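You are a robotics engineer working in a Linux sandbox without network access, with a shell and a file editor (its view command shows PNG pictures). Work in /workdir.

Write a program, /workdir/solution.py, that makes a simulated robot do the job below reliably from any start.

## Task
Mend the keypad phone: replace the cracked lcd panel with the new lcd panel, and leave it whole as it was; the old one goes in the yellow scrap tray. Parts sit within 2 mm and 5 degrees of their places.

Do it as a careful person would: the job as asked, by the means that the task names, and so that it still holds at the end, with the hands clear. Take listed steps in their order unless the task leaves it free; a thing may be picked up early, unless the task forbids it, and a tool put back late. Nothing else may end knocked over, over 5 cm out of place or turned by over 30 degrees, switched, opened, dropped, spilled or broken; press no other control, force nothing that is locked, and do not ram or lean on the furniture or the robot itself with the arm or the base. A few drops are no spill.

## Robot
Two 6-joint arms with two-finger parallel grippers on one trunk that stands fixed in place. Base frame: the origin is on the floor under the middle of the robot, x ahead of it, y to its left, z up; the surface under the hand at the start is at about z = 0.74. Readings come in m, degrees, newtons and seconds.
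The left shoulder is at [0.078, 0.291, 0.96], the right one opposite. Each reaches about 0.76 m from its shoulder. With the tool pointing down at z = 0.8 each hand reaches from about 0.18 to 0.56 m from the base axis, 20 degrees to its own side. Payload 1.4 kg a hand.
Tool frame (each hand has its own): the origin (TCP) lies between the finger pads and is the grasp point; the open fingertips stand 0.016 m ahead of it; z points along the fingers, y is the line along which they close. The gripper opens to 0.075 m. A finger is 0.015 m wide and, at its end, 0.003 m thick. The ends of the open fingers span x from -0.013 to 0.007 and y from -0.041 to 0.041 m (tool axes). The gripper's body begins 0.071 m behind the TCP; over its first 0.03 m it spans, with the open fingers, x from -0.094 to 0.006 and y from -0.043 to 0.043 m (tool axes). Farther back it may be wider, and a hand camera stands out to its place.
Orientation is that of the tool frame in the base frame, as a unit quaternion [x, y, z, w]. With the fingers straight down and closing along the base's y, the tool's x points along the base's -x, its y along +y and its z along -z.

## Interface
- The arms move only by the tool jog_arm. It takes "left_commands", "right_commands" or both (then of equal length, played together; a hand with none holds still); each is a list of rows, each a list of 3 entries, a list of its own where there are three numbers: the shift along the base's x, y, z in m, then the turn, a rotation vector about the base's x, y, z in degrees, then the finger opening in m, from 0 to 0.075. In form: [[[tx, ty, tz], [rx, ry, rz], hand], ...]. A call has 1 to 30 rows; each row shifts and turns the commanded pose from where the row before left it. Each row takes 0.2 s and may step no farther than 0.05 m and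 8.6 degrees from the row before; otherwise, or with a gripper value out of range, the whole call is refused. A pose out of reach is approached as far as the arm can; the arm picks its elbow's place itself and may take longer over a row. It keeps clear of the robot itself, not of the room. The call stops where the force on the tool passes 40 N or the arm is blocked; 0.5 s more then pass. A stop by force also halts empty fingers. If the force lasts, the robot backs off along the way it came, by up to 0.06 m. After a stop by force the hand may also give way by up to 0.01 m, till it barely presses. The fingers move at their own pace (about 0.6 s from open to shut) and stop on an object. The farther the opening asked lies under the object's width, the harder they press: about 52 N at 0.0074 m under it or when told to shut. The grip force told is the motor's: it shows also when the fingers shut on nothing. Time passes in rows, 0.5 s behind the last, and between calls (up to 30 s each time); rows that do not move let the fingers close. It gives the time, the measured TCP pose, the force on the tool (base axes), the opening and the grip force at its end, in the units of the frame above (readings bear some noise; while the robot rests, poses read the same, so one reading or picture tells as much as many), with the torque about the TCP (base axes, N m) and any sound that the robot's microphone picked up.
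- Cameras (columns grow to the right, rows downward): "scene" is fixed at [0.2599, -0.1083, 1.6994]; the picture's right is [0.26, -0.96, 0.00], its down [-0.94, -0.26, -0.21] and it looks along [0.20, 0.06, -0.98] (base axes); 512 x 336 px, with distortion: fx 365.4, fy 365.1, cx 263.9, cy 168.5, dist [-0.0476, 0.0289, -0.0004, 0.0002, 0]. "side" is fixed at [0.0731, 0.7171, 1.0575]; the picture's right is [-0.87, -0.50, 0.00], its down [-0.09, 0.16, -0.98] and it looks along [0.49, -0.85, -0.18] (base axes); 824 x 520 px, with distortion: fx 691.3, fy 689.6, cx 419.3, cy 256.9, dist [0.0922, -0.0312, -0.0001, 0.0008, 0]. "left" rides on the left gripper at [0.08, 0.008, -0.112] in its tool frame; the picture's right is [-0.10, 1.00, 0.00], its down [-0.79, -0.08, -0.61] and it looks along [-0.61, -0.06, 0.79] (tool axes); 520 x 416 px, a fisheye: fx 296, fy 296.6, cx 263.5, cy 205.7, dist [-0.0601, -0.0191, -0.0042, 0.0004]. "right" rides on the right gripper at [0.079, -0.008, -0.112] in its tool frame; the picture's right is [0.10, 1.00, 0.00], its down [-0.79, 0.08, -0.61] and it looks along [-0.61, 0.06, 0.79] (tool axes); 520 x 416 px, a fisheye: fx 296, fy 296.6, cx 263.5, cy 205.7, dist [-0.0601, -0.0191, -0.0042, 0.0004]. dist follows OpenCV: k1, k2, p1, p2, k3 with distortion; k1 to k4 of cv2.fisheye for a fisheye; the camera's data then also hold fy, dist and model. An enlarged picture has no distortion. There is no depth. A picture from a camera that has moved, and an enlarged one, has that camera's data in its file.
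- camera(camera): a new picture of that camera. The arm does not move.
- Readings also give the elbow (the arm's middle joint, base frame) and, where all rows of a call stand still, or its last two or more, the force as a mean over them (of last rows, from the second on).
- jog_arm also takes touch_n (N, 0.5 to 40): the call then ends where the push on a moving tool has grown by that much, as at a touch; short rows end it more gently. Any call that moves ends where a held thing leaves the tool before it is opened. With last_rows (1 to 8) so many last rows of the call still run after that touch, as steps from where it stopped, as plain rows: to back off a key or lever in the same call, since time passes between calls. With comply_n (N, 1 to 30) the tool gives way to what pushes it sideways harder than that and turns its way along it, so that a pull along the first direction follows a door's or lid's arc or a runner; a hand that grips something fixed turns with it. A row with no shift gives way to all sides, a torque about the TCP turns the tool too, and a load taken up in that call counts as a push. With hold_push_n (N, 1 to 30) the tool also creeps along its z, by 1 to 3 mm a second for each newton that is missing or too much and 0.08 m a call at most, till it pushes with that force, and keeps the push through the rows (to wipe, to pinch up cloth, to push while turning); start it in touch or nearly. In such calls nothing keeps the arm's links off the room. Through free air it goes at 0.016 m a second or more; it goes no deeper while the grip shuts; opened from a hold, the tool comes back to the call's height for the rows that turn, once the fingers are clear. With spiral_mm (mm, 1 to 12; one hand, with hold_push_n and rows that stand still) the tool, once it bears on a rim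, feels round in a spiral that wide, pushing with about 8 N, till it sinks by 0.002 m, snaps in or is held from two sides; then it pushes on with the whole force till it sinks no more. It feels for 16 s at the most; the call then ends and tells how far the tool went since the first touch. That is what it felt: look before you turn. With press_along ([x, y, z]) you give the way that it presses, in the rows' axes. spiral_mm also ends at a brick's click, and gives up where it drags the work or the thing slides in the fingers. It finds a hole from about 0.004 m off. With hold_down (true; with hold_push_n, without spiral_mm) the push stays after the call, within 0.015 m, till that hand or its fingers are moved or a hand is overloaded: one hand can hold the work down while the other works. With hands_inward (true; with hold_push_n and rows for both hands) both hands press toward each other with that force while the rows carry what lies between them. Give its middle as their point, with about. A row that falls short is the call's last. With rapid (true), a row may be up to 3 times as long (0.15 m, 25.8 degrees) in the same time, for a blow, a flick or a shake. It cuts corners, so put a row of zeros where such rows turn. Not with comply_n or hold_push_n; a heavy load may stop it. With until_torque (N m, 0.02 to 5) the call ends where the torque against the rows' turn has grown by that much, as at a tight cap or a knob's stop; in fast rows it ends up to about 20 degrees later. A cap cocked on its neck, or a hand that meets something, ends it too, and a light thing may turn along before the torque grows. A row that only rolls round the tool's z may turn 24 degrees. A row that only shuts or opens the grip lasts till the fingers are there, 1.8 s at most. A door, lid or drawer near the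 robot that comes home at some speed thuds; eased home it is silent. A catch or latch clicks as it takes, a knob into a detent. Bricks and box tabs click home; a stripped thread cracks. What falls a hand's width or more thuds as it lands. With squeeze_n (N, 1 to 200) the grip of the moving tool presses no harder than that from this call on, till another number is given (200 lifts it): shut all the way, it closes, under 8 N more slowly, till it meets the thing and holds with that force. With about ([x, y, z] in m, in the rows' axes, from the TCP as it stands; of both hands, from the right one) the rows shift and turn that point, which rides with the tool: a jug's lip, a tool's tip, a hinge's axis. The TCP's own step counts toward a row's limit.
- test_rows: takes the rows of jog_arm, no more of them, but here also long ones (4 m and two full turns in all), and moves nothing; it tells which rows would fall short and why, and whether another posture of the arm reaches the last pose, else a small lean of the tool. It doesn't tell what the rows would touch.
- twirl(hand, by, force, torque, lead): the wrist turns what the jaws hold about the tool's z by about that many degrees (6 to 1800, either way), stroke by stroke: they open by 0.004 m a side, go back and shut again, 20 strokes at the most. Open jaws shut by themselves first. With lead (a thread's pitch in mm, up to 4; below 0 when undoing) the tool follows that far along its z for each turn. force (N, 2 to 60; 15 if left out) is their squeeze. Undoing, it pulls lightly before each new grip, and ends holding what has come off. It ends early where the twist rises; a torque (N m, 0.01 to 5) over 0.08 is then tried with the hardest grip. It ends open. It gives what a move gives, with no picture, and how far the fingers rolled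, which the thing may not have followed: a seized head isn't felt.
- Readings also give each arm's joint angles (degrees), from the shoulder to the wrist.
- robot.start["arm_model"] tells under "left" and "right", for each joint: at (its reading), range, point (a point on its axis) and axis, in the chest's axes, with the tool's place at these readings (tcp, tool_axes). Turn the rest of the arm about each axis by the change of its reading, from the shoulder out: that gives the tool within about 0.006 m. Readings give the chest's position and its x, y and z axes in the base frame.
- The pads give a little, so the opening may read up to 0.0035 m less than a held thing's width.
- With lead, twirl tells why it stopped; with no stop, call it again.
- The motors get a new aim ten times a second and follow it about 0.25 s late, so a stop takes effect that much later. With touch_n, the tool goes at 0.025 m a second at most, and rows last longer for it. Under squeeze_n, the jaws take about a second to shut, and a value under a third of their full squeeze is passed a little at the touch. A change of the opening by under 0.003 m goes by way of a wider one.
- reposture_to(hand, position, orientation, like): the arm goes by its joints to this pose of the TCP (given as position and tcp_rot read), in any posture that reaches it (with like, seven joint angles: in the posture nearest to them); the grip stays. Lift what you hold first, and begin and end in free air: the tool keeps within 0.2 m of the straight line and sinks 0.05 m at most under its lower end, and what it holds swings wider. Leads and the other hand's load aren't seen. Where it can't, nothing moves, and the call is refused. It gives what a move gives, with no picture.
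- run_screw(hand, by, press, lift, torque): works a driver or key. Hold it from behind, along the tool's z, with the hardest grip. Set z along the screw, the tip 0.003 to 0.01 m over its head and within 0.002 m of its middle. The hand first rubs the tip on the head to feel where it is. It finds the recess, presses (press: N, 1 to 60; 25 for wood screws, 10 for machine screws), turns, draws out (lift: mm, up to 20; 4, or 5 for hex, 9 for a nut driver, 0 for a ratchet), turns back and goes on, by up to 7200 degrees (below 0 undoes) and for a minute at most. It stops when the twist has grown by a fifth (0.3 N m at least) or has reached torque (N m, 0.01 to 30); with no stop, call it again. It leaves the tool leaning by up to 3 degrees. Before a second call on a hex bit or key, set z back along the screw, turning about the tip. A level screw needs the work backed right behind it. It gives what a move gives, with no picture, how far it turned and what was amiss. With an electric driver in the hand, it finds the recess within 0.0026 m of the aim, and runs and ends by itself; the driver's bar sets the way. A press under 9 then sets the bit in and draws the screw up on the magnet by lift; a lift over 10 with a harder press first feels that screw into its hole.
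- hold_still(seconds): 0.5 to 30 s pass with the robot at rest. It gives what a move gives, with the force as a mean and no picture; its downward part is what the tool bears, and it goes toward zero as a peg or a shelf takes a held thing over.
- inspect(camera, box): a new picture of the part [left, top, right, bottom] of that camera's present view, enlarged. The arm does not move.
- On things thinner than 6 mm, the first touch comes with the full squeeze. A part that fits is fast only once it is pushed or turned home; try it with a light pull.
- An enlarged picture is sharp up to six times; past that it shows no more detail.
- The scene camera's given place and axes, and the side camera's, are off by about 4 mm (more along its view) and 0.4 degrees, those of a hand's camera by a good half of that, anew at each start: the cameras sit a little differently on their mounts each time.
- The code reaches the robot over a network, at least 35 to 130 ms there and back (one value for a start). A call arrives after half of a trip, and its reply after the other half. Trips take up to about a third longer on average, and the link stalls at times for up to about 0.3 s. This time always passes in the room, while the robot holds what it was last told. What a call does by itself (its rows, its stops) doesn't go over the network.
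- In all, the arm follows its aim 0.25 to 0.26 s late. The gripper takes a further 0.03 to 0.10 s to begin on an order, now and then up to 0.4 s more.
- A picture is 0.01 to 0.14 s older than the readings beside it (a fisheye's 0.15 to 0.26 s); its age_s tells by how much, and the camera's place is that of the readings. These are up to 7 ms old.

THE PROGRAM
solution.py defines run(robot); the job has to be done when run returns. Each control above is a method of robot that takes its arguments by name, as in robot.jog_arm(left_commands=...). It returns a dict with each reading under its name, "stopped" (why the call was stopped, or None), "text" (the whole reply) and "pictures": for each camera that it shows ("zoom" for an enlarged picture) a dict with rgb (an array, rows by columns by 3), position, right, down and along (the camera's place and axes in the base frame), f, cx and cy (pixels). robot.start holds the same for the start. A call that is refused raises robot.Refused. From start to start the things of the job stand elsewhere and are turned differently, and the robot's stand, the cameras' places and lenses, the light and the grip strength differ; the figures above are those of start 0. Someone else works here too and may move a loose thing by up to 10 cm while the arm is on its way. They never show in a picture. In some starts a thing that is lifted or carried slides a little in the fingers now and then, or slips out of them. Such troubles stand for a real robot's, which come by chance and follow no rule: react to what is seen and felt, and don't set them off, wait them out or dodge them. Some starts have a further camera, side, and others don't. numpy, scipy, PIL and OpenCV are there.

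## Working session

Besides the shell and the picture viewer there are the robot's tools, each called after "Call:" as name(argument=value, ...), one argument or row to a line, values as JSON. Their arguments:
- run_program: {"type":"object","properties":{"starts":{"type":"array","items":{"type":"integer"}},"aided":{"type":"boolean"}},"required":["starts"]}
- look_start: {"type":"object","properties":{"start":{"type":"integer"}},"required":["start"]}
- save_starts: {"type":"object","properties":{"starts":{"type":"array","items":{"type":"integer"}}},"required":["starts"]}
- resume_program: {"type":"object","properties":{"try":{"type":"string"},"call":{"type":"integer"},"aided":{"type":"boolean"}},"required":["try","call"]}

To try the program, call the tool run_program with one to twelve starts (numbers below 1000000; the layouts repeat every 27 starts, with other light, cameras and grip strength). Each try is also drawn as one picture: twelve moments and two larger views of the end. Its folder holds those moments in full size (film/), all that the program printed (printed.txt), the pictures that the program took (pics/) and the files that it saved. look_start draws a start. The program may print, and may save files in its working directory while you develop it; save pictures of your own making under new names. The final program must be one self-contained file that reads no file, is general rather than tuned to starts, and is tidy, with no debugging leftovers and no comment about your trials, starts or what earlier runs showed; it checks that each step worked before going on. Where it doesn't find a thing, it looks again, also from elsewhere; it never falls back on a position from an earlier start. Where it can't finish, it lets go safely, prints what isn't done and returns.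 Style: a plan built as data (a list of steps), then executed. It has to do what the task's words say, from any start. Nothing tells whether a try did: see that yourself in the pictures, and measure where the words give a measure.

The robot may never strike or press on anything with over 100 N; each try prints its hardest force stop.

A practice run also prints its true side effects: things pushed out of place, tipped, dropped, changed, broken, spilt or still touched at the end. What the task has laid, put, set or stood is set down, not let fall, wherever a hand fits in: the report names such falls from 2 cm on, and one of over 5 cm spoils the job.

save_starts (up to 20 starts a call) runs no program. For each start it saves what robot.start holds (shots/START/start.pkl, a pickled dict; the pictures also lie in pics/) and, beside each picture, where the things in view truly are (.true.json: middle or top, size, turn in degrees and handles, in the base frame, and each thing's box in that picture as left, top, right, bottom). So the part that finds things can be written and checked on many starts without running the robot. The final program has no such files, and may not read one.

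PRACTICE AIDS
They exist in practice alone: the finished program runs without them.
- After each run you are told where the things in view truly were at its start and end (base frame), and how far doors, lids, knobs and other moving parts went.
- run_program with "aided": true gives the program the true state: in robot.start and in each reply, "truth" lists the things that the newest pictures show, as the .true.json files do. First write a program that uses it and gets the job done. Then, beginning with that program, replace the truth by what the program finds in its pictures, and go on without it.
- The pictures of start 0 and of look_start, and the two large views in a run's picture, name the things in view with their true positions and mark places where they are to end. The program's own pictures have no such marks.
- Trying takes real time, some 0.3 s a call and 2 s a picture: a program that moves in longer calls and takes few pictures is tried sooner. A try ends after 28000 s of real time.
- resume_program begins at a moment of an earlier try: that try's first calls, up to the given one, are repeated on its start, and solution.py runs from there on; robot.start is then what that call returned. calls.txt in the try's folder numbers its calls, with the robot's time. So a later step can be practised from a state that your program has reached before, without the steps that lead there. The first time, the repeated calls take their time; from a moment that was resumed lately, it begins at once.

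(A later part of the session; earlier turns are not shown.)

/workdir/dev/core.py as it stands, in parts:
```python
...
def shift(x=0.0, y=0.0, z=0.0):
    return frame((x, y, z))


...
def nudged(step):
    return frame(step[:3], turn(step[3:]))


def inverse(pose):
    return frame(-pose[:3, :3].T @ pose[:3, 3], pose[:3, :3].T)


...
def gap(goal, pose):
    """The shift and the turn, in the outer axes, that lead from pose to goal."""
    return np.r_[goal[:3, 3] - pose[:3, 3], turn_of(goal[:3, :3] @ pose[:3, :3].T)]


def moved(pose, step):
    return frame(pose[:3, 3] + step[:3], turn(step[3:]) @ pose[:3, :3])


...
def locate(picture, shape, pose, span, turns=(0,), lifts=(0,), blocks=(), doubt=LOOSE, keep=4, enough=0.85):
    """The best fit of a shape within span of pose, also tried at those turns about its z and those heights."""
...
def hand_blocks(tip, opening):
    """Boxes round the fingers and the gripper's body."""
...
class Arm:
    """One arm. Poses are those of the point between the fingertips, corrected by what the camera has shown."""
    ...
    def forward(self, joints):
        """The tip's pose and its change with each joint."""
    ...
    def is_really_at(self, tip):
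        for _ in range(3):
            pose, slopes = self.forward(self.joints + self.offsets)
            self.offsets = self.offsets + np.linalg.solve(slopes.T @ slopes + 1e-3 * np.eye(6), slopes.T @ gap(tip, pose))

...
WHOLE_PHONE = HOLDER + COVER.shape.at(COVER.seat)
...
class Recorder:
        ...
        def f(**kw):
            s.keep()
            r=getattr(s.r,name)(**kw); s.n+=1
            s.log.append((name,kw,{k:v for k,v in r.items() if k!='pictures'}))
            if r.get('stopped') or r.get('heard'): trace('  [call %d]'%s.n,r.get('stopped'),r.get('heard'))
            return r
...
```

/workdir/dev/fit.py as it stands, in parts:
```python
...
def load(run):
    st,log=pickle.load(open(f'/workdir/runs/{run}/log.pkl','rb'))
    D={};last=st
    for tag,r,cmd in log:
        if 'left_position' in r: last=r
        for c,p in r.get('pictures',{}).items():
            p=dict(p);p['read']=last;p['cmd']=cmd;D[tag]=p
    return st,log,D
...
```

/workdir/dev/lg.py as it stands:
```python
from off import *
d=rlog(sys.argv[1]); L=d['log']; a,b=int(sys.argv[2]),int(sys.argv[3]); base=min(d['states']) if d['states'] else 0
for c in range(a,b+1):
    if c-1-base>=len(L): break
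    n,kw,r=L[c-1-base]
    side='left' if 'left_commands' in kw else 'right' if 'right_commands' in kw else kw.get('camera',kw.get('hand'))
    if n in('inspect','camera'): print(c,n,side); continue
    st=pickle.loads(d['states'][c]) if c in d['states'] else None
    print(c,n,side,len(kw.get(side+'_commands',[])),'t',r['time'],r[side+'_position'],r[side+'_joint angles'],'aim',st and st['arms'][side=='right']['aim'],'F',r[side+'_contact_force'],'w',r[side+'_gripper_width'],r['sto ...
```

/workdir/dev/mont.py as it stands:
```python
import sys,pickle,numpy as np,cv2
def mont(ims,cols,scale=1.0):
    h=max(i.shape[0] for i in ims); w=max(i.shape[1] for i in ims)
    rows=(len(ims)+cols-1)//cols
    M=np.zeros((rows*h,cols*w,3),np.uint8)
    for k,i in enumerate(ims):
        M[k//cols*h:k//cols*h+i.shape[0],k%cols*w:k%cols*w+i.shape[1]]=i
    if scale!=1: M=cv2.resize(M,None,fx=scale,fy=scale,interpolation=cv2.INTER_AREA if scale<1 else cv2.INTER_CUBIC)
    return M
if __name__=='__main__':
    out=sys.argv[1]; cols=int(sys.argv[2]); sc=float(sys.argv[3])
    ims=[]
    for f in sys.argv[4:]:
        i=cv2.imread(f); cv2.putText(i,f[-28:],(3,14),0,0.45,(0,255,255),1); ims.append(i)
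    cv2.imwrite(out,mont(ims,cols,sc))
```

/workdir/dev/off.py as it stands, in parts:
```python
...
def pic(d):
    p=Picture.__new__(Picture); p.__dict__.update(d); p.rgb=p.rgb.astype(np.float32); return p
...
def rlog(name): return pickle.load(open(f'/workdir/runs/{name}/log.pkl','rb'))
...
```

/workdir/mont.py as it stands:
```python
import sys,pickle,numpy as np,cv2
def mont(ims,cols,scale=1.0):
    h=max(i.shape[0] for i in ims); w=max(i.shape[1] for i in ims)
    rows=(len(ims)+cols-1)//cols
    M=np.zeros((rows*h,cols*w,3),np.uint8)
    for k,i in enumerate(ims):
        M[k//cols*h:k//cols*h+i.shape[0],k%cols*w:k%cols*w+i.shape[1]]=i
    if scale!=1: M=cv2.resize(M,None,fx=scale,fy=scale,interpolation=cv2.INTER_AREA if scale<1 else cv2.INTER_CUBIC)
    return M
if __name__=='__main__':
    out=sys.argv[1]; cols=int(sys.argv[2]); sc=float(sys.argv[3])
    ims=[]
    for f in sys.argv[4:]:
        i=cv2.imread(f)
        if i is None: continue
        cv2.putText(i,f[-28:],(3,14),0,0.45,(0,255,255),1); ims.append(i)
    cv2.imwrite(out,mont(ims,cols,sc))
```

Call:
run_program(
  starts=[0,1,3,7,8,10],
)

```text
start 0: the program ran to its end; ended at 114 s after 65 calls; force stops 0; side effects: none; picture: runs/031_start0/film.png
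truly, at the start (base frame, m): new lcd panel middle [0.549, -0.059, 0.742], turned -57.0 degrees; front housing middle [0.53, 0.092, 0.768], turned -90.0 degrees; rear housing middle [0.53, 0.092, 0.772], turned -90.0 degrees; red back cover middle [0.53, 0.092, 0.777], turned -90.0 degrees; scrap tray top [0.396, 0.026, 0.744], turned 2.0 degrees; yellow scrap tray middle [0.396, 0.026, 0.752], turned 2.0 degrees; purple cell middle [0.455, -0.233, 0.772], turned 98.0 degrees; purple cell middle [0.505, -0.233, 0.772], turned -90.0 degrees; purple cell middle [0.455, -0.283, 0.772], turned 145.0 degrees; purple cell middle [0.505, -0.283, 0.772], turned -43.0 degrees; purple cell middle [0.455, -0.333, 0.772], turned -168.0 degrees; purple cell middle [0.505, -0.333, 0.772], turned 4.0 degrees; purple cell middle [0.455, -0.383, 0.772], turned -121.0 degrees; purple cell middle [0.505, -0.383, 0.772], turned 51.0 degrees; blue control board middle [0.59, -0.308, 0.755], turned -92.0 degrees
truly, at the end (base frame, m): new lcd panel middle [0.549, -0.059, 0.742], turned -57.0 degrees; front housing middle [0.53, 0.092, 0.768], turned -90.0 degrees; rear housing middle [0.53, 0.092, 0.772], turned -90.0 degrees; red back cover middle [0.53, 0.092, 0.777], turned -90.0 degrees; scrap tray top [0.396, 0.026, 0.744], turned 2.0 degrees; purple cell middle [0.455, -0.383, 0.772], turned -121.0 degrees; purple cell middle [0.455, -0.333, 0.772], turned -168.0 degrees; purple cell middle [0.455, -0.283, 0.772], turned 145.0 degrees; purple cell middle [0.505, -0.383, 0.772], turned 51.0 degrees; power bank base middle [0.515, -0.503, 0.794], turned -90.0 degrees; purple cell middle [0.505, -0.333, 0.772], turned 4.0 degrees; purple cell middle [0.455, -0.233, 0.772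], turned 98.0 degrees; purple cell middle [0.505, -0.283, 0.772], turned -43.0 degrees; purple cell middle [0.505, -0.233, 0.772], turned -90.0 degrees

start 1: the program ran to its end; ended at 113 s after 65 calls; force stops 0; side effects: none; picture: runs/031_start1/film.png
truly, at the start (base frame, m): new lcd panel middle [0.468, -0.131, 0.75], turned -103.0 degrees; front housing middle [0.53, 0.042, 0.768], turned -90.0 degrees; rear housing middle [0.53, 0.042, 0.772], turned -90.0 degrees; red back cover middle [0.53, 0.042, 0.777], turned -90.0 degrees; scrap tray top [0.592, -0.108, 0.744], turned 59.0 degrees; purple cell middle [0.455, -0.283, 0.772], turned 98.0 degrees; purple cell middle [0.455, -0.333, 0.772], turned 145.0 degrees; purple cell middle [0.505, -0.283, 0.772], turned -90.0 degrees; purple cell middle [0.455, -0.383, 0.772], turned -168.0 degrees; purple cell middle [0.505, -0.333, 0.772], turned -43.0 degrees; purple cell middle [0.505, -0.383, 0.772], turned 4.0 degrees; purple cell middle [0.455, -0.433, 0.772], turned -121.0 degrees; yellow scrap tray middle [0.592, -0.108, 0.752], turned 59.0 degrees; purple cell middle [0.505, -0.433, 0.772], turned 51.0 degrees; blue control board middle [0.59, -0.358, 0.755], turned -92.0 degrees
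truly, at the end (base frame, m): new lcd panel middle [0.468, -0.131, 0.75], turned -103.0 degrees; front housing middle [0.53, 0.042, 0.768], turned -90.0 degrees; rear housing middle [0.53, 0.042, 0.772], turned -90.0 degrees; red back cover middle [0.53, 0.042, 0.777], turned -90.0 degrees; scrap tray top [0.592, -0.108, 0.744], turned 59.0 degrees; purple cell middle [0.455, -0.433, 0.772], turned -121.0 degrees; purple cell middle [0.455, -0.383, 0.772], turned -168.0 degrees; purple cell middle [0.455, -0.333, 0.772], turned 145.0 degrees; purple cell middle [0.455, -0.283, 0.772], turned 98.0 degrees; purple cell middle [0.505, -0.433, 0.772], turned 51.0 degrees; purple cell middle [0.505, -0.383, 0.772], turned 4.0 degrees; purple cell middle [0.505, -0.333, 0.772], turned -43.0 degrees; purple cell middle [0.505, -0.283, 0.772], turned -90.0 degrees; power bank base middle [0.515, -0.553, 0.794], turned -90.0 degrees; blue control board middle [0.59, -0.358, 0.755], turned -92.0 degrees

start 3: the program ran to its end; ended at 111 s after 65 calls; force stops 0; side effects: none; picture: runs/031_start3/film.png
truly, at the start (base frame, m): new lcd panel middle [0.536, -0.062, 0.742], turned -72.0 degrees; front housing middle [0.53, 0.092, 0.768], turned -90.0 degrees; rear housing middle [0.53, 0.092, 0.772], turned -90.0 degrees; red back cover middle [0.53, 0.092, 0.777], turned -90.0 degrees; scrap tray top [0.661, -0.038, 0.744], turned -92.0 degrees; purple cell middle [0.455, -0.233, 0.772], turned 98.0 degrees; purple cell middle [0.455, -0.283, 0.772], turned 145.0 degrees; purple cell middle [0.505, -0.233, 0.772], turned -90.0 degrees; purple cell middle [0.505, -0.283, 0.772], turned -43.0 degrees; purple cell middle [0.455, -0.333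, 0.772], turned -168.0 degrees; purple cell middle [0.505, -0.333, 0.772], turned 4.0 degrees; purple cell middle [0.455, -0.383, 0.772], turned -121.0 degrees
truly, at the end (base frame, m): new lcd panel middle [0.536, -0.062, 0.742], turned -72.0 degrees; front housing middle [0.53, 0.092, 0.768], turned -90.0 degrees; rear housing middle [0.53, 0.092, 0.772], turned -90.0 degrees; red back cover middle [0.53, 0.092, 0.777], turned -90.0 degrees; scrap tray top [0.661, -0.038, 0.744], turned -92.0 degrees; purple cell middle [0.455, -0.383, 0.772], turned -121.0 degrees; purple cell middle [0.455, -0.333, 0.772], turned -168.0 degrees; purple cell middle [0.455, -0.283, 0.772], turned 145.0 degrees; purple cell middle [0.505, -0.383, 0.772], turned 51.0 degrees; power bank base middle [0.515, -0.503, 0.794], turned -90.0 degrees; purple cell middle [0.505, -0.333, 0.772], turned 4.0 degrees; purple cell middle [0.455, -0.233, 0.772], turned 98.0 degrees; purple cell middle [0.505, -0.283, 0.772], turned -43.0 degrees; purple cell middle [0.505, -0.233, 0.772], turned -90.0 degrees

start 7: the program ran to its end; ended at 119 s after 65 calls; force stops 0; side effects: none; picture: runs/031_start7/film.png
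truly, at the start (base frame, m): new lcd panel middle [0.449, -0.165, 0.742], turned -117.0 degrees; front housing middle [0.53, 0.042, 0.768], turned -90.0 degrees; rear housing middle [0.53, 0.042, 0.772], turned -90.0 degrees; red back cover middle [0.53, 0.042, 0.777], turned -90.0 degrees; scrap tray top [0.575, -0.15, 0.744], turned -133.0 degrees; purple cell middle [0.455, -0.283, 0.772], turned 98.0 degrees; purple cell middle [0.455, -0.333, 0.772], turned 145.0 degrees; purple cell middle [0.505, -0.283, 0.772], turned -90.0 degrees; purple cell middle [0.505, -0.333, 0.772], turned -43.0 degrees; purple cell middle [0.455, -0.383, 0.772], turned -168.0 degrees; yellow scrap tray middle [0.575, -0.15, 0.752], turned -133.0 degrees; purple cell middle [0.505, -0.383, 0.772], turned 4.0 degrees; purple cell middle [0.455, -0.433, 0.772], turned -121.0 degrees; purple cell middle [0.505, -0.433, 0.772], turned 51.0 degrees; blue control board middle [0.59, -0.358, 0.755], turned -92.0 degrees
truly, at the end (base frame, m): new lcd panel middle [0.449, -0.165, 0.742], turned -117.0 degrees; front housing middle [0.53, 0.042, 0.768], turned -90.0 degrees; rear housing middle [0.53, 0.042, 0.772], turned -90.0 degrees; red back cover middle [0.53, 0.042, 0.777], turned -90.0 degrees; scrap tray top [0.575, -0.15, 0.744], turned -133.0 degrees; purple cell middle [0.455, -0.433, 0.772], turned -121.0 degrees; purple cell middle [0.455, -0.383, 0.772], turned -168.0 degrees; purple cell middle [0.455, -0.333, 0.772], turned 145.0 degrees; purple cell middle [0.455, -0.283, 0.772], turned 98.0 degrees; purple cell middle [0.505, -0.433, 0.772], turned 51.0 degrees; purple cell middle [0.505, -0.383, 0.772], turned 4.0 degrees; purple cell middle [0.505, -0.333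, 0.772], turned -43.0 degrees; purple cell middle [0.505, -0.283, 0.772], turned -90.0 degrees; power bank base middle [0.515, -0.553, 0.794], turned -90.0 degrees; blue control board middle [0.59, -0.358, 0.755], turned -92.0 degrees

start 8: the program ran to its end; ended at 124 s after 65 calls; force stops 0; side effects: none; picture: runs/031_start8/film.png
truly, at the start (base frame, m): new lcd panel middle [0.422, -0.123, 0.742], turned -74.0 degrees; front housing middle [0.53, 0.042, 0.768], turned -90.0 degrees; rear housing middle [0.53, 0.042, 0.772], turned -90.0 degrees; red back cover middle [0.53, 0.042, 0.777], turned -90.0 degrees; scrap tray top [0.602, -0.131, 0.744], turned -60.0 degrees; purple cell middle [0.455, -0.283, 0.772], turned 98.0 degrees; purple cell middle [0.455, -0.333, 0.772], turned 145.0 degrees; purple cell middle [0.505, -0.283, 0.772], turned -90.0 degrees; purple cell middle [0.505, -0.333, 0.772], turned -43.0 degrees; purple cell middle [0.455, -0.383, 0.772], turned -168.0 degrees; yellow scrap tray middle [0.602, -0.131, 0.752], turned -60.0 degrees; purple cell middle [0.505, -0.383, 0.772], turned 4.0 degrees; purple cell middle [0.455, -0.433, 0.772], turned -121.0 degrees; purple cell middle [0.505, -0.433, 0.772], turned 51.0 degrees; blue control board middle [0.59, -0.358, 0.755], turned -92.0 degrees
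truly, at the end (base frame, m): new lcd panel middle [0.422, -0.123, 0.742], turned -74.0 degrees; front housing middle [0.53, 0.042, 0.768], turned -90.0 degrees; rear housing middle [0.53, 0.042, 0.772], turned -90.0 degrees; red back cover middle [0.53, 0.042, 0.777], turned -90.0 degrees; scrap tray top [0.602, -0.131, 0.744], turned -60.0 degrees; purple cell middle [0.455, -0.433, 0.772], turned -121.0 degrees; purple cell middle [0.455, -0.383, 0.772], turned -168.0 degrees; purple cell middle [0.455, -0.333, 0.772], turned 145.0 degrees; purple cell middle [0.505, -0.433, 0.772], turned 51.0 degrees; purple cell middle [0.455, -0.283, 0.772], turned 98.0 degrees; purple cell middle [0.505, -0.383, 0.772], turned 4.0 degrees; purple cell middle [0.505, -0.333, 0.772], turned -43.0 degrees; power bank base middle [0.515, -0.553, 0.794], turned -90.0 degrees; purple cell middle [0.505, -0.283, 0.772], turned -90.0 degrees

start 10: the program ran to its end; ended at 120 s after 65 calls; force stops 0; side effects: none; picture: runs/031_start10/film.png
truly, at the start (base frame, m): new lcd panel middle [0.397, -0.042, 0.742], turned -91.0 degrees; front housing middle [0.53, 0.042, 0.768], turned -90.0 degrees; rear housing middle [0.53, 0.042, 0.772], turned -90.0 degrees; red back cover middle [0.53, 0.042, 0.777], turned -90.0 degrees; scrap tray top [0.606, -0.113, 0.744], turned -152.0 degrees; purple cell middle [0.455, -0.283, 0.772], turned 98.0 degrees; purple cell middle [0.455, -0.333, 0.772], turned 145.0 degrees; purple cell middle [0.505, -0.283, 0.772], turned -90.0 degrees; purple cell middle [0.505, -0.333, 0.772], turned -43.0 degrees; purple cell middle [0.455, -0.383, 0.772], turned -168.0 degrees; purple cell middle [0.505, -0.383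, 0.772], turned 4.0 degrees; purple cell middle [0.455, -0.433, 0.772], turned -121.0 degrees; yellow scrap tray middle [0.606, -0.113, 0.752], turned -152.0 degrees; purple cell middle [0.505, -0.433, 0.772], turned 51.0 degrees; blue control board middle [0.59, -0.358, 0.755], turned -92.0 degrees; grey top plate middle [0.68, -0.358, 0.752], turned -88.0 degrees
truly, at the end (base frame, m): new lcd panel middle [0.397, -0.042, 0.742], turned -91.0 degrees; front housing middle [0.53, 0.042, 0.768], turned -90.0 degrees; rear housing middle [0.53, 0.042, 0.772], turned -90.0 degrees; red back cover middle [0.53, 0.042, 0.777], turned -90.0 degrees; scrap tray top [0.606, -0.113, 0.744], turned -152.0 degrees; purple cell middle [0.455, -0.433, 0.772], turned -121.0 degrees; purple cell middle [0.455, -0.383, 0.772], turned -168.0 degrees; purple cell middle [0.455, -0.333, 0.772], turned 145.0 degrees; purple cell middle [0.505, -0.433, 0.772], turned 51.0 degrees; purple cell middle [0.455, -0.283, 0.772], turned 98.0 degrees; purple cell middle [0.505, -0.383, 0.772], turned 4.0 degrees; purple cell middle [0.505, -0.333, 0.772], turned -43.0 degrees; power bank base middle [0.515, -0.553, 0.794], turned -90.0 degrees; purple cell middle [0.505, -0.283, 0.772], turned -90.0 degrees
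```

```bash
cd /workdir/dev; cat > t20.py <<'E'
from off import *
from multiprocessing import Pool
Y0={0:92,1:42,3:92,7:42,8:42,10:42}
class R:
    def __init__(s,st): s.start=st
def one(st):
    d=rlog('031_start%d'%st); F=shift(530,Y0[st],740); o=[]
    for k,v in d['snaps'].items():
        if 'cal' not in k: continue
        p=pic(v); f=locate(p,WHOLE_PHONE,F,50,(0,-5,5),(0,-8,8,-16,16),hand_blocks(p.tip,p.width),keep=14,enough=0.85)
        o.append(dict(side=k[6:],share=f.share,count=f.count,spread=f.spread,tip=p.tip,true=F@inverse(f.pose)@p.tip,joints=p.joints,aim=p.aim,F=F))
    s=d['start']; s={k:v for k,v in s.items()}
    return st,(s,o)
if __name__=='__main__':
    D=dict(Pool(6).map(one,list(Y0))); pickle.dump(D,open('/workdir/v/cal.pkl','wb'))
    for st in (1,7):
        for o in D[st][1][:14]: print(st,o['side'],round(o['share'],2),o['count'],np.round(o['joints']),gap(o['true'],o['tip']))
    print([round(min(o['share'] for o in D[st][1]),2) for st in D])
E
python3 t20.py
```

```text
1 right 0.88 109 [49.00 41.00 78.00 42.00 94.00 12.00] [  7.61 -18.59  -8.05  -5.48   1.60  -0.34]
1 right 0.81 176 [ 26.00  52.00  51.00  62.00  71.00 -51.00] [  1.31 -14.53  -5.70  -3.54   4.10  -0.21]
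1 right 0.83 120 [ 41.00  36.00  82.00  47.00 104.00  42.00] [  5.33 -17.40  -5.31  -4.75   2.88  -0.21]
1 right 0.81 135 [ 48.00  56.00  44.00  76.00 103.00  74.00] [  8.72 -20.10  -3.88  -5.12   2.33   0.12]
1 right 0.91 104 [40.00 28.00 95.00 29.00 95.00 10.00] [  4.77 -15.91  -9.08  -4.48   3.07  -0.32]
1 right 0.82 119 [ 42.00  33.00  86.00  39.00 104.00  32.00] [  6.12 -17.69  -7.03  -4.85   2.87  -0.42]
1 right 0.89 159 [ 36.00  57.00  46.00  61.00  86.00 -13.00] [  3.04 -17.26  -5.47  -4.39   3.66  -0.03]
1 right 0.89 159 [ 38.00  41.00  68.00  50.00  85.00 -15.00] [  6.31 -17.05  -6.14  -4.49   3.66  -0.21]
1 right 0.77 152 [ 33.00  61.00  40.00  69.00  74.00 -55.00] [  0.48 -15.79  -3.44  -3.53   2.49   0.05]
1 right 0.89 125 [36.00 38.00 84.00 32.00 97.00 14.00] [  6.32 -16.64  -8.21  -4.28   4.27  -0.22]
1 right 0.82 159 [ 29.00  61.00  37.00  70.00  79.00 -36.00] [ -9.26 -18.43 -14.23  -4.50   5.66   0.15]
1 right 0.85 171 [ 31.00  53.00  44.00  71.00  76.00 -52.00] [ -1.19 -14.90  -5.99  -3.72   3.05   0.10]
1 right 0.88 146 [ 31.00  40.00  73.00  45.00  82.00 -18.00] [  2.52 -12.95  -7.37  -3.76   3.98  -0.01]
1 right 0.82 91 [44.00 35.00 88.00 31.00 96.00 12.00] [  5.32 -16.30  -9.74  -5.22   2.38  -0.42]
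7 right 0.89 97 [49.00 41.00 78.00 43.00 95.00 16.00] [  4.30 -22.85 -13.05  -7.48   2.43   2.85]
7 right 0.85 187 [ 26.00  52.00  51.00  63.00  71.00 -51.00] [ -2.50 -15.67 -10.98  -5.05   4.49   2.62]
7 right 0.41 57 [ 41.00  36.00  82.00  48.00 105.00  46.00] [-39.33 -20.94  21.16  -0.52   6.89  -0.58]
7 right 0.55 90 [ 48.00  57.00  41.00  78.00 104.00  79.00] [  9.80 -18.37  -5.73  -7.23   5.60   0.54]
7 right 0.93 102 [40.00 29.00 94.00 30.00 98.00 14.00] [  2.16 -19.66 -15.44  -7.14   3.59   2.44]
7 right 0.86 98 [ 27.00  53.00  53.00  72.00  87.00 -36.00] [ -1.64 -15.68  -2.44  -5.03   5.15   3.03]
7 right 0.4 55 [ 42.00  34.00  85.00  41.00 106.00  37.00] [-40.42 -16.12 -11.46   0.02  -1.91  -3.50]
7 right 0.58 89 [ 18.00  60.00  38.00  65.00  70.00 -48.00] [-23.86 -19.84 -28.94   0.51   0.01   3.98]
7 right 0.89 152 [37.00 57.00 46.00 60.00 88.00 -4.00] [ -1.23 -20.02 -11.98  -6.37   4.28   3.03]
7 right 0.78 125 [ 32.00  29.00  95.00  34.00  84.00 -15.00] [  2.22 -17.06 -14.85  -4.94   4.08   3.53]
7 right 0.9 159 [38.00 41.00 70.00 49.00 87.00 -8.00] [  2.66 -19.22 -12.17  -6.45   4.20   2.79]
7 right 0.87 153 [ 33.00  60.00  43.00  67.00  75.00 -51.00] [ -2.70 -17.89  -8.46  -5.35   3.60   3.06]
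7 right 0.59 78 [36.00 38.00 83.00 33.00 99.00 17.00] [  2.81 -22.69 -14.85  -4.79   5.05   3.86]
7 right 0.4 92 [ 29.00  60.00  35.00  70.00  79.00 -38.00] [-10.75 -50.96  30.86  -4.63  14.30   3.67]
[np.float64(0.85), np.float64(0.77), np.float64(0.85), np.float64(0.4), np.float64(0.82), np.float64(0.79)]
```

```bash
cd /workdir/dev; cat > t21.py <<'E'
from off import *
D=pickle.load(open('/workdir/v/cal.pkl','rb'))
class R:
    def __init__(s,st): s.start=st
def lever(arm,q):
    "gravity lever of the hand's mass for each joint (m)"
    pose,sl=arm.forward(q); com=pose[:3,:3]@np.array([0,0,-150.])
    v=sl[:3]+np.radians(np.cross(sl[3:].T,com)).T
    return -np.degrees(v[2])/1000
def model(arm,q,x,aim):
    return moved(arm.forward(q+x[:6]+x[18:24]*lever(arm,q)+x[24:30]*np.clip((aim-q),-1,1))[0]@nudged(x[12:18]),np.r_[x[6:9],x[9:12]])
def fit(arm,O,sig):
    free=np.flatnonzero(sig>0)
    def res(z,raw=False):
        x=np.zeros(30); x[free]=z
        r=np.array([gap(o['true'],model(arm,o['joints'],x,o['aim'])) for o in O])
        return r if raw else np.r_[(r/[.7,.7,.7,.2,.2,.2]).ravel(),z/sig[free]]
    z=least_squares(res,np.zeros(len(free)),loss='soft_l1').x; x=np.zeros(30); x[free]=z
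    return x,res(z,True)
if __name__=='__main__':
  for name,sig in (('offsets',np.r_[[4]*6,[0]*24]),('+base shift',np.r_[[4]*6,[8]*3,[0]*21]),('+tool',np.r_[[4]*6,[0]*6,[5]*3,[3]*3,[0]*12]),('+sag',np.r_[[4]*6,[0]*12,0,5,5,10,10,0,[0]*6]),('+backlash',np.r_[[4]*6,[0]*18,[1]*6])):
    print(name); A=[]
    for st in D:
        for side in ('left','right'):
            arm=Arm(R(D[st][0]),side); O=[o for o in D[st][1] if o['side']==side and o['share']>0.8]
            x,r=fit(arm,O,sig); A.append(np.median(np.abs(r),0))
            if name in('offsets','+sag','+tool'): print(' ',st,side,len(O),x[sig>0],np.median(np.abs(r),0))
    print('  mean med',np.mean(A,0))
E
python3 t21.py
```

```text
offsets
  0 left 14 [ 0.53  1.39 -1.86  2.03  2.69  0.37] [0.91 0.95 0.67 0.15 0.14 0.14]
  0 right 14 [ 0.84 -2.02  3.29 -3.16  1.04  3.29] [2.13 1.82 0.91 0.28 0.18 0.14]
  1 left 14 [ 0.33  2.31 -3.54  3.40  2.28 -1.42] [1.10 1.10 1.29 0.07 0.18 0.09]
  1 right 13 [-1.25  4.11 -6.13  7.03  1.39 -1.53] [2.34 2.12 1.41 0.22 0.47 0.10]
  3 left 14 [ 0.08 -1.33  2.18 -2.19 -0.06  0.91] [0.42 0.97 0.61 0.10 0.29 0.17]
  3 right 14 [ 0.28 -1.46  2.99 -2.73 -0.27  0.54] [1.24 0.90 0.50 0.21 0.22 0.11]
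  7 left 14 [-0.57  0.87 -0.94  1.26 -0.92 -2.21] [0.53 1.63 0.50 0.10 0.20 0.09]
  7 right 7 [-0.76  5.36 -7.78  9.16  1.93 -4.22] [3.31 3.64 2.29 0.22 0.15 0.13]
  8 left 14 [ 0.86 -2.70  4.14 -4.77  0.96  1.07] [1.97 1.24 1.73 0.12 0.20 0.13]
  8 right 14 [ 0.48 -1.03  1.82 -1.74  0.64  0.69] [0.90 1.23 0.58 0.10 0.18 0.08]
  10 left 11 [-2.37  2.89 -4.46  5.48 -2.15  0.32] [1.54 1.79 1.27 0.12 0.46 0.13]
  10 right 14 [-0.39  2.28 -3.22  3.73  0.97 -2.20] [1.54 1.32 1.53 0.11 0.27 0.08]
  mean med [1.49 1.56 1.11 0.15 0.24 0.12]
+base shift
  mean med [0.66 0.53 0.56 0.09 0.22 0.11]
+tool
  0 left 14 [ 0.45  1.33 -1.55  1.98  2.67  0.43 -0.79 -1.38 -0.77  0.19 -0.16  0.13] [0.48 1.19 0.68 0.08 0.13 0.10]
  0 right 14 [ 0.70 -1.14  0.67 -1.13  0.83  2.20  5.01  0.63  2.55  0.25 -0.49  0.95] [0.70 1.34 0.61 0.10 0.15 0.11]
  1 left 14 [ 0.46  1.95 -2.50  2.72  2.39 -0.95 -2.68  0.68 -1.31  0.17  0.08  0.34] [0.64 0.91 0.82 0.08 0.18 0.09]
  1 right 13 [ -1.21   4.11  -3.21   4.46   1.66  -0.89  -8.25   0.14 -10.88  -0.47  -0.09  -0.53] [0.95 0.99 2.00 0.18 0.23 0.12]
  3 left 14 [ 0.06 -1.31  2.06 -2.06 -0.15  0.58  0.09  0.05  0.43 -0.10 -0.19 -0.34] [0.27 1.00 0.54 0.09 0.26 0.14]
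  3 right 14 [ 0.20 -0.27  0.66 -1.31 -0.45  0.44  3.11  0.95 -0.51  0.32 -0.42 -0.02] [0.36 0.80 0.67 0.09 0.19 0.09]
  7 left 14 [-0.49  0.79 -0.34  0.84 -0.83 -1.59 -2.14  1.14 -1.43  0.16 -0.06  0.53] [0.51 0.79 0.63 0.05 0.10 0.09]
  7 right 7 [-0.47  4.48 -4.53  6.57  1.98 -3.38 -4.63 -4.89 -6.75 -0.23  0.45 -0.49] [0.21 0.59 3.15 0.06 0.33 0.15]
  8 left 14 [  0.98  -1.61   4.82  -6.41   0.96   0.60  -1.59   0.91 -10.65  -0.06  -0.22  -0.59] [1.61 0.77 0.73 0.10 0.24 0.14]
  8 right 14 [ 0.52 -0.47  0.73 -1.09  0.66  0.52  1.91  0.35 -0.32  0.04 -0.23  0.19] [0.66 0.29 0.61 0.04 0.17 0.08]
  10 left 11 [-2.21  3.07 -3.58  4.78 -1.81  0.40 -3.31 -0.37 -4.91  0.64  0.05 -0.12] [1.10 2.13 1.10 0.04 0.28 0.12]
  10 right 14 [-0.34  2.60 -1.94  2.37  1.11 -1.54 -4.31 -0.96 -7.59 -0.20 -0.14 -0.56] [1.06 0.45 1.74 0.09 0.22 0.08]
  mean med [0.71 0.94 1.11 0.08 0.21 0.11]
+sag
  0 left 14 [ 0.50  2.61 -2.17  1.97  2.44  0.33 -3.07  1.51 -2.19 12.39] [0.76 0.84 0.21 0.10 0.12 0.09]
  0 right 14 [ 0.87 -4.20  2.57 -3.32  1.08  3.30  4.37  4.17 -2.11 -3.25] [1.74 1.97 0.73 0.24 0.26 0.13]
  1 left 14 [ 0.32  4.25 -3.85  3.52  2.25 -1.43 -4.40  0.66  3.49  6.63] [0.76 0.95 0.38 0.12 0.16 0.10]
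  1 right 13 [ -1.24   6.74  -3.64   7.19   1.38  -1.51  -6.04 -10.97   6.71  16.21] [2.26 1.69 0.58 0.36 0.51 0.07]
  3 left 14 [ 0.08 -2.51  2.71 -2.21 -0.07  0.92  2.68 -1.82  4.58  1.81] [0.49 0.93 0.37 0.09 0.24 0.17]
  3 right 14 [ 0.28 -2.81  3.06 -2.80 -0.23  0.54  2.89  0.04 -4.35  4.19] [1.21 0.70 0.68 0.18 0.22 0.09]
  7 left 14 [-0.61  1.78 -1.94  1.32 -1.02 -2.25 -2.14  3.92  2.73  7.45] [0.56 1.36 0.42 0.12 0.16 0.09]
  7 right 7 [ -0.72  10.38  -7.92   9.00   2.02  -4.18 -11.24   0.31   8.36   0.35] [1.97 2.89 1.00 0.42 0.55 0.15]
  8 left 14 [ 0.88 -4.49  3.72 -4.86  0.97  1.08  4.03  2.63 -0.05 -0.23] [1.95 1.16 0.56 0.13 0.20 0.13]
  8 right 14 [ 0.48 -1.64  2.86 -1.78  0.63  0.68  1.32 -3.95  0.11 -2.36] [0.88 1.07 0.42 0.17 0.18 0.08]
  10 left 11 [-2.37  4.97 -5.31  5.67 -2.28  0.32 -4.30  2.12 -3.26  8.58] [0.66 1.70 0.75 0.23 0.32 0.17]
  10 right 14 [-0.39  4.35 -3.40  3.93  0.94 -2.18 -4.43 -0.52 14.93 12.21] [1.42 0.88 0.51 0.30 0.36 0.07]
  mean med [1.22 1.34 0.55 0.20 0.27 0.11]
+backlash
  mean med [1.15 1.28 0.93 0.16 0.26 0.08]
```

```bash
cd /workdir/dev; cat > t22.py <<'E'
from t21 import *
for name,sig in (('+base shift',np.r_[[6]*6,[20]*3,[0]*21]),('base shift+sag',np.r_[[6]*6,[20]*3,[0]*9,0,5,5,0,0,0,[0]*6]),('base shift+backlash',np.r_[[6]*6,[20]*3,[0]*15,[1]*6]),('base shift+tool',np.r_[[6]*6,[20]*3,[0]*3,[2]*3,[.4]*3,[0]*12])):
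    print(name); A=[]
    for st in D:
        for side in ('left','right'):
            arm=Arm(R(D[st][0]),side); O=[o for o in D[st][1] if o['side']==side and o['share']>0.8]
            x,r=fit(arm,O,sig); A.append(np.median(np.abs(r),0))
            if name in('+base shift',): print(' ',st,side,len(O),x[sig>0],np.median(np.abs(r),0),'err at home',gap(model(arm,arm.home,x,arm.home),arm.forward(arm.home)[0]))
    print('  mean med',np.mean(A,0))
E
python3 t22.py
```

```text
+base shift
  0 left 14 [ 1.24 -0.25  0.51  1.52  2.77  1.06  9.14  1.10 -1.45] [0.25 0.46 0.28 0.10 0.14 0.10] err at home [ 2.19  7.33 -1.87  3.27  0.19 -0.20]
  0 right 14 [ -0.29   1.48  -0.12  -3.46   0.71   2.23 -15.34  -1.72  12.28] [0.64 0.82 0.60 0.14 0.25 0.09] err at home [-0.17  5.77  2.21  0.68 -2.12 -2.54]
  1 left 14 [ 1.15 -0.21 -0.62  3.18  2.35 -0.63 11.52  0.79 -6.24] [0.52 0.44 0.36 0.09 0.17 0.09] err at home [ 2.15  8.89 -1.40  3.25  0.72 -1.80]
  1 right 13 [-0.03  1.07 -1.68  5.96  1.55 -0.29 16.76 -0.22 -2.99] [1.29 0.37 0.65 0.13 0.30 0.11] err at home [  1.94 -13.45   3.25  -3.75   4.11   0.33]
  3 left 14 [-0.33 -0.31  1.03 -2.17 -0.11  0.53 -5.28 -0.64  2.36] [0.33 0.43 0.42 0.10 0.30 0.15] err at home [-0.29 -2.28 -1.36 -0.79 -1.23  0.85]
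  3 right 14 [ -0.62   0.61   0.12  -2.03  -0.53  -0.30 -10.65   0.77   3.57] [0.68 0.41 0.66 0.10 0.20 0.10] err at home [-2.87  5.38 -0.61  1.26 -0.61 -0.30]
  7 left 14 [ 0.23 -0.42  0.07  1.63 -0.81 -1.45  7.37  3.70 -4.96] [0.63 0.86 0.37 0.07 0.18 0.11] err at home [-1.06  5.49 -1.71 -0.06  1.50 -1.67]
  7 right 7 [ 0.68  1.14 -2.09  7.97  2.09 -2.76 20.11 -0.65 -8.61] [0.63 0.38 1.18 0.03 0.26 0.11] err at home [ -0.72 -18.51   0.30  -5.15   5.15   3.55]
  8 left 14 [  0.64  -0.36  -0.84  -2.25   0.92   0.85 -12.47   4.10  -4.97] [0.57 0.60 0.24 0.09 0.16 0.13] err at home [-0.78 -4.08 -1.40 -0.99 -3.42  0.24]
  8 right 14 [-0.03  0.21  0.18 -1.43  0.50  0.20 -6.32  0.75  2.15] [0.65 0.56 0.53 0.05 0.19 0.09] err at home [-0.68  2.12 -0.58  0.09 -1.15 -0.23]
  10 left 11 [-0.16  0.15 -1.41  5.58 -2.08  2.48 18.68  9.79 -7.99] [0.64 0.68 0.63 0.06 0.22 0.14] err at home [ 0.26 13.05  1.74  0.70  4.78  2.70]
  10 right 14 [ 0.13  0.39 -0.77  3.42  1.01 -1.65  9.27  1.26 -3.51] [1.23 0.47 0.51 0.10 0.26 0.08] err at home [-0.96 -6.42 -0.10 -1.95  2.53  1.81]
  mean med [0.67 0.54 0.54 0.09 0.22 0.11]
base shift+sag
  mean med [0.58 0.52 0.46 0.09 0.23 0.11]
base shift+backlash
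  mean med [0.58 0.41 0.48 0.08 0.20 0.08]
base shift+tool
  mean med [0.55 0.48 0.55 0.07 0.19 0.10]
```

```bash
cd /workdir/dev; cat > t23.py <<'E'
from t21 import *
arms={}; obs={}
for st in D:
    for side in ('left','right'):
        arms[st,side]=Arm(R(D[st][0]),side); obs[st,side]=[o for o in D[st][1] if o['side']==side and o['share']>0.8]
def mod(arm,q,o,qn):
    return shift(*(arm.forward(qn)[0]-arm.forward(qn+o[:6])[0])[:3,3]+o[6:])@arm.forward(q+o[:6])[0]
def fit1(k,qn,sig):
    arm=arms[k]
    def res(z,raw=False):
        r=np.array([gap(o['true'],mod(arm,o['joints'],z,qn)) for o in obs[k]])
        return r if raw else np.r_[(r/[.7,.7,.7,.2,.2,.2]).ravel(),z/sig]
    s=least_squares(res,np.zeros(9),loss='soft_l1'); return s.x,s.cost,res(s.x,True)
sig=np.r_[1,1,1.2,4,2,2,1.5,1.5,1.5]
if __name__=='__main__':
    from multiprocessing import Pool
    def job(qn): return sum(fit1(k,np.array(qn,float),sig)[1] for k in arms)
    Q=[(q1,q2,q3,q4,90,0) for q1 in (-10,0,10,20) for q2,q3,q4 in ((10,97,72),(30,80,70),(45,75,60),(60,60,60),(45,75,30),(20,70,90))]
    import multiprocessing as mp
    with mp.get_context('fork').Pool(8) as P: C=P.map(job,Q)
    for c,q in sorted(zip(C,Q))[:8]: print(round(c),q)
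    qn=np.array(sorted(zip(C,Q))[0][1],float)
    for k in arms:
        x,c,r=fit1(k,qn,sig); print(k,x,np.median(np.abs(r),0))
E
timeout 550 python3 t23.py
```

```text
463 (-10, 30, 80, 70, 90, 0)
463 (-10, 20, 70, 90, 90, 0)
464 (0, 30, 80, 70, 90, 0)
464 (0, 45, 75, 60, 90, 0)
464 (-10, 45, 75, 60, 90, 0)
464 (-10, 10, 97, 72, 90, 0)
465 (0, 60, 60, 60, 90, 0)
466 (0, 20, 70, 90, 90, 0)
(0, 'left') [ 1.18 -0.24  0.45  1.55  2.76  1.01  0.06  0.02 -0.33] [0.27 0.46 0.27 0.10 0.15 0.10]
(0, 'right') [-0.17  1.08 -0.04 -3.14  0.74  2.34 -1.12 -5.67  1.00] [0.72 0.77 0.63 0.15 0.24 0.10]
(1, 'left') [ 1.09 -0.21 -0.56  3.12  2.34 -0.68  0.41 -0.13  0.06] [0.50 0.47 0.36 0.09 0.17 0.09]
(1, 'right') [ 0.16  0.85 -1.40  5.90  1.59 -0.11 -2.14 -1.57  2.29] [1.23 0.55 0.55 0.12 0.29 0.11]
(3, 'left') [-0.28 -0.31  0.96 -2.09 -0.10  0.58 -0.44  1.50 -1.03] [0.38 0.41 0.39 0.10 0.31 0.15]
(3, 'right') [-0.38  0.55 -0.02 -1.85 -0.46 -0.08 -1.71 -3.05 -2.00] [0.62 0.46 0.63 0.11 0.18 0.10]
(7, 'left') [ 0.20 -0.36  0.05  1.60 -0.81 -1.48  0.63 -0.27 -1.37] [0.62 0.89 0.41 0.08 0.17 0.11]
(7, 'right') [ 0.97  0.88 -2.03  8.16  2.12 -2.47 -4.71 -0.52  0.13] [0.66 0.47 1.00 0.03 0.25 0.10]
(8, 'left') [ 0.50 -0.43 -0.71 -2.30  0.89  0.71  1.51  4.45 -1.05] [0.73 0.59 0.29 0.10 0.16 0.13]
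(8, 'right') [ 0.06  0.16  0.17 -1.37  0.52  0.28 -0.88 -1.67 -0.79] [0.59 0.57 0.49 0.06 0.19 0.09]
(10, 'left') [-0.30  0.05 -1.20  5.44 -2.08  2.35  1.39 -0.97  1.23] [0.75 0.63 0.65 0.06 0.19 0.14]
(10, 'right') [ 0.32  0.39 -0.68  3.34  1.05 -1.46 -1.77 -0.41 -0.01] [1.01 0.48 0.52 0.12 0.24 0.08]
```

```bash
cd /workdir/dev; cat > t24.py <<'E'
from t23 import *
qn=np.array([0,45,75,60,90,0.])
def est(arm,O,sig,W):
    z=np.zeros(9)
    for _ in range(3):
        def r(z): return np.concatenate([gap(shift(*W)@o['true'],mod(arm,o['joints'],z,qn))/([.1,.1,.1,.03,.03,.03] if i==len(O)-1 else [1.5,1.5,1.5,.4,.4,.4]) for i,o in enumerate(O)]+[z/sig])
        J=np.array([(r(z+1e-3*e)-r(z))/1e-3 for e in np.eye(9)]).T; z=z-np.linalg.lstsq(J,r(z),rcond=None)[0]
    return z
rng=np.random.default_rng(0)
for name,sig,n in (('old',np.r_[[100.]*6,1e-3,1e-3,1e-3],1),('new',np.r_[.6,.6,.9,4,1.7,1.6,5,5,1.5],1),('new2',np.r_[.6,.6,.9,4,1.7,1.6,5,5,1.5],2),('new4',np.r_[.6,.6,.9,4,1.7,1.6,5,5,1.5],4)):
    E=[]
    for k,arm in arms.items():
        W=np.r_[rng.normal(0,4,2),0]; O=obs[k]
        for i in range(0,len(O),2):
            if name=='old':
                arm.joints=O[i]['joints']; arm.offsets=np.zeros(6); arm.is_really_at(shift(*W)@O[i]['true']); f=lambda q: arm.forward(q+arm.offsets)[0]
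            else:
                z=est(arm,[O[(i-j)%len(O)] for j in range(n)][::-1],sig,W); f=lambda q: mod(arm,q,z,qn)
            E+=[gap(shift(*W)@o['true'],f(o['joints'])) for j,o in enumerate(O) if j!=i]
    E=np.abs(E); print(name,'rms',np.sqrt((E**2).mean(0)),'99%',np.percentile(E,99,0))
E
python3 t24.py
```

```text
old rms [4.49 4.63 2.99 0.33 0.57 0.23] 99% [18.52 19.42 11.60  0.94  1.89  0.57]
new rms [1.92 1.52 1.32 0.27 0.48 0.22] 99% [5.59 3.98 3.15 0.85 1.30 0.56]
new2 rms [1.85 1.49 1.31 0.26 0.47 0.22] 99% [5.82 3.59 3.09 0.84 1.22 0.55]
new4 rms [1.71 1.33 1.29 0.25 0.45 0.21] 99% [4.46 3.18 3.10 0.72 1.19 0.55]
```

```bash
cd /workdir/dev; python3 lg.py 030_start7 143 149 | cut -c1-175 | sed 's/jog_arm right//'; cd ..; echo START2; grep -a -v "   land" runs/030_start2/trace.txt | sed -n '/take out the board/,/TROUBLE/p' | cut -c1-190 | sed 's/at \[.*tilt/tilt/'; echo START0; grep -a -v "   land\|sync" runs/030_start0/trace.txt | sed -n '/fit the new/,/TROUBLE/p' | cut -c1-170 | head -42
```

```text
143  9 t 235.3 [0.5711, -0.1433, 0.7708] [16.2, 73.1, 0.0, 35.7, 58.3, 88.6, 5.2] aim [16.18 73.07 35.72 58.35 88.60  5.21] F [1.4, 1.4, 2.2] w 0.0439 stopped in 
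144 reposture_to right 0 t 236.2 [0.5672, -0.1446, 0.7588] [16.1, 74.8, 0.0, 35.0, 58.7, 88.6, 5.2] aim [16.18 73.07 35.72 58.35 88.60  5.21] F [8.1, 1.9, -1.4] w 0.0439  []
145  1 t 237.3 [0.574, -0.1421, 0.7684] [16.2, 73.5, 0.0, 35.4, 57.6, 88.6, 5.2] aim [16.18 73.07 35.72 58.35 88.60  5.21] F [7.9, 1.9, 2.3] w 0.052  []
146  10 t 239.7 [0.5587, -0.1473, 0.8034] [16.1, 69.7, 0.0, 35.0, 64.6, 88.6, 5.2] aim [16.14 69.68 34.99 64.60 88.58  5.18] F [2.3, -0.2, 2.4] w 0.052 stopped in
147 reposture_to right 0 t 240.5 [0.549, -0.1499, 0.7843] [16.2, 72.4, 0.0, 34.1, 66.1, 88.6, 5.2] aim [16.14 69.68 34.99 64.60 88.58  5.18] F [7.5, 2.5, -1.3] w 0.052  []
148  1 t 241.5 [0.5532, -0.1484, 0.7891] [16.2, 72.0, 0.0, 33.7, 65.6, 88.6, 5.2] aim [16.14 69.68 34.99 64.60 88.58  5.18] F [6.6, 2.6, -2.4] w 0.0598  []
149  7 t 243.5 [0.5611, -0.1464, 0.807] [16.1, 70.0, 0.0, 33.7, 65.1, 88.4, 5.2] aim [16.10 69.94 33.69 65.13 88.40  5.19] F [-0.9, -1.8, 1.7] w 0.0596 stopped in
START2
===== take out the board n 52
direct 1.5 left (270, 0)
PICK board left (270, 0) n 52
  sync left 0.9 162 [ 0.21 -0.70 -0.36  0.12 -0.06 -0.01]
  see board 0.95 140 moved [ 0.11  0.28  0.04  0.23  0.26 -0.01] tilt 0.35 seat [ 0.11  0.28  0.04  0.23  0.26 -0.01]
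  lined [-0.52  0.94  1.69 -0.20  0.24  0.03] n 57
  sync left 0.91 146 [-0.52  0.40  0.20 -0.05 -0.03  0.05]
  see board 0.82 121 moved [-0.07 -0.03  0.17 -0.07 -0.08 -0.01] tilt 0.24 seat [ 0.04  0.25  0.21  0.15  0.18 -0.02]
  lined [-0.49  0.98 -0.77 -0.22  0.21 -0.03] n 60
  sync left 0.89 141 [ 0.19  0.19  0.16  0.02 -0.07 -0.00]
  see board 0.82 120 moved [-0.01 -0.00  0.06  0.01  0.18  0.01] tilt 0.4 seat [ 0.03  0.25  0.27  0.16  0.36 -0.01]
  grip 47.6 n 62 [ 0.14 -0.00  1.78 -0.35  0.28  0.07]
TROUBLE take out the board the fingers missed the board n 62
START0
===== fit the new panel n 108
direct -37.15 left (270, 13)
relay 1.2 [312.00 -68.00 740.00] -60.0 right (180, -15) left (270, 5)
PICK new panel right (180, -15) n 108
  see new panel 1.0 110 moved [ 5.55  4.66  3.00 -0.20  0.77  3.22] at [547.55 -47.34 743.00] tilt 0.8 seat 
  lined [ 0.58  0.60  1.63 -0.21 -1.01  0.04] n 119
  see new panel 1.0 110 moved [ 0.37  1.89  5.76  0.63 -1.38  0.01] at [547.92 -45.45 748.76] tilt 0.74 seat 
  lined [-4.85 -0.61 -7.87  0.15 -1.78 -0.14] n 130
  see new panel 1.0 110 moved [ 0.26  1.67 -4.77 -0.60  1.31  0.11] at [548.18 -43.78 743.98] tilt 0.72 seat 
  lined [ 0.96  0.63  0.80 -0.04 -0.40 -0.03] n 141
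  see new panel 1.0 110 moved [-0.46 -1.86 -0.30  0.06 -0.16 -0.13] at [547.73 -45.64 743.68] tilt 0.55 seat 
  grip 45.1 n 144 [ -7.61  -5.22 -12.21  -0.40   1.14  -0.11]
  load new panel 0.94 88 w 45.1 moved [ 9.36  6.22  1.93  1.03 -1.64  0.12] held [  0.68  -0.04   2.18  10.99 -11.36 -89.48]
SET DOWN new panel [312.00 -68.00 740.00] n 146
  load new panel 0.93 87 w 45.1 moved [-0.03  0.07  0.05  0.09 -0.02  0.08] held [  0.76  -0.05   2.13  10.99 -11.48 -89.54]
PICK new panel left (270, 5) n 156
  see new panel 1.0 112 moved [ 3.07  7.64  2.98 -0.46  0.07 -0.28] at [310.95 -64.00 742.98] tilt 0.46 seat 
  lined [-0.27 -0.66  0.35  0.39 -0.22 -0.02] n 162
  see new panel 1.0 112 moved [-1.18 -0.60 -0.19 -0.00  0.06 -0.07] at [309.77 -64.60 742.79] tilt 0.47 seat 
  grip 34.1 n 165 [-0.38  0.50  1.09  0.00 -0.36  0.08]
  load new panel 0.98 90 w 34.2 moved [-0.92 -0.43  0.37  0.20  0.16 -0.13] held [ 0.07  1.21  0.10 -5.27 -0.08  0.04]
FIT new panel n 167
  load new panel 0.93 86 w 34.2 moved [ 0.01 -0.11  0.17 -0.15 -0.09 -0.02] held [ 0.06  1.32 -0.07 -5.12  0.01  0.06]
  seat [ 0.49  4.32 22.17  0.03 -0.34  0.04]
  lined [-0.96 -0.11  0.36  0.20  0.14 -0.09] n 177
  seat [ 2.78 -0.21  5.14  2.31 -2.23 -0.05]
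  lined [-0.33  0.51  0.36  0.33  0.11  0.00] n 179
  seat [ 2.49  0.34  5.09  2.31 -2.15 -0.07]
  lined [ 0.54  0.45  0.03  0.30  0.12 -0.26] n 183
  seat [ 2.90  1.67  5.20  2.32 -2.21 -0.32]
  load new panel 0.96 88 w 34.2 moved [ 0.01  0.01  0.08 -1.99 -0.29 -0.07] held [ 0.04  1.31 -0.10 -3.13  0.30  0.09]
  home? [ 0.51 -0.30  1.55  0.52 -0.30  1.56  0.49 -0.31  2.57  0.51 -0.31  2.58]
  load new panel 0.98 90 w 34.2 moved [ 0.01 -0.07  0.00 -0.12 -0.06 -0.02] held [ 0.03  1.38 -0.10 -3.01  0.35  0.12]
  seat [ 1.16 -0.51  9.34 -0.02 -1.55 -0.06]
  lined [ 0.11 -0.58 -0.10  0.28 -0.02  0.01] n 194
  seat [ 2.14  1.76  4.96  2.21 -2.22  0.10]
  load new panel 0.98 88 w 34.2 moved [-0.01  0.06  0.11 -1.38 -0.17 -0.08] held [ 0.04  1.32 -0.18 -1.63  0.52  0.16]
  home? [ 0.94 -0.31  1.19  1.07 -0.31  1.35  0.92 -0.41  2.26  1.05 -0.41  2.43]
  load new panel 0.97 88 w 34.2 moved [ 0.02  0.01 -0.12  0.04 -0.13 -0.04] held [ 0.02  1.32 -0.06 -1.67  0.66  0.20]
  seat [ 3.58 -1.32 13.10  0.16 -2.43 -0.25]
  lined [-0.28 -0.20 -0.01  0.04 -0.02 -0.02] n 207
  seat [ 2.67  0.88  5.20  2.07 -2.49 -0.02]
```

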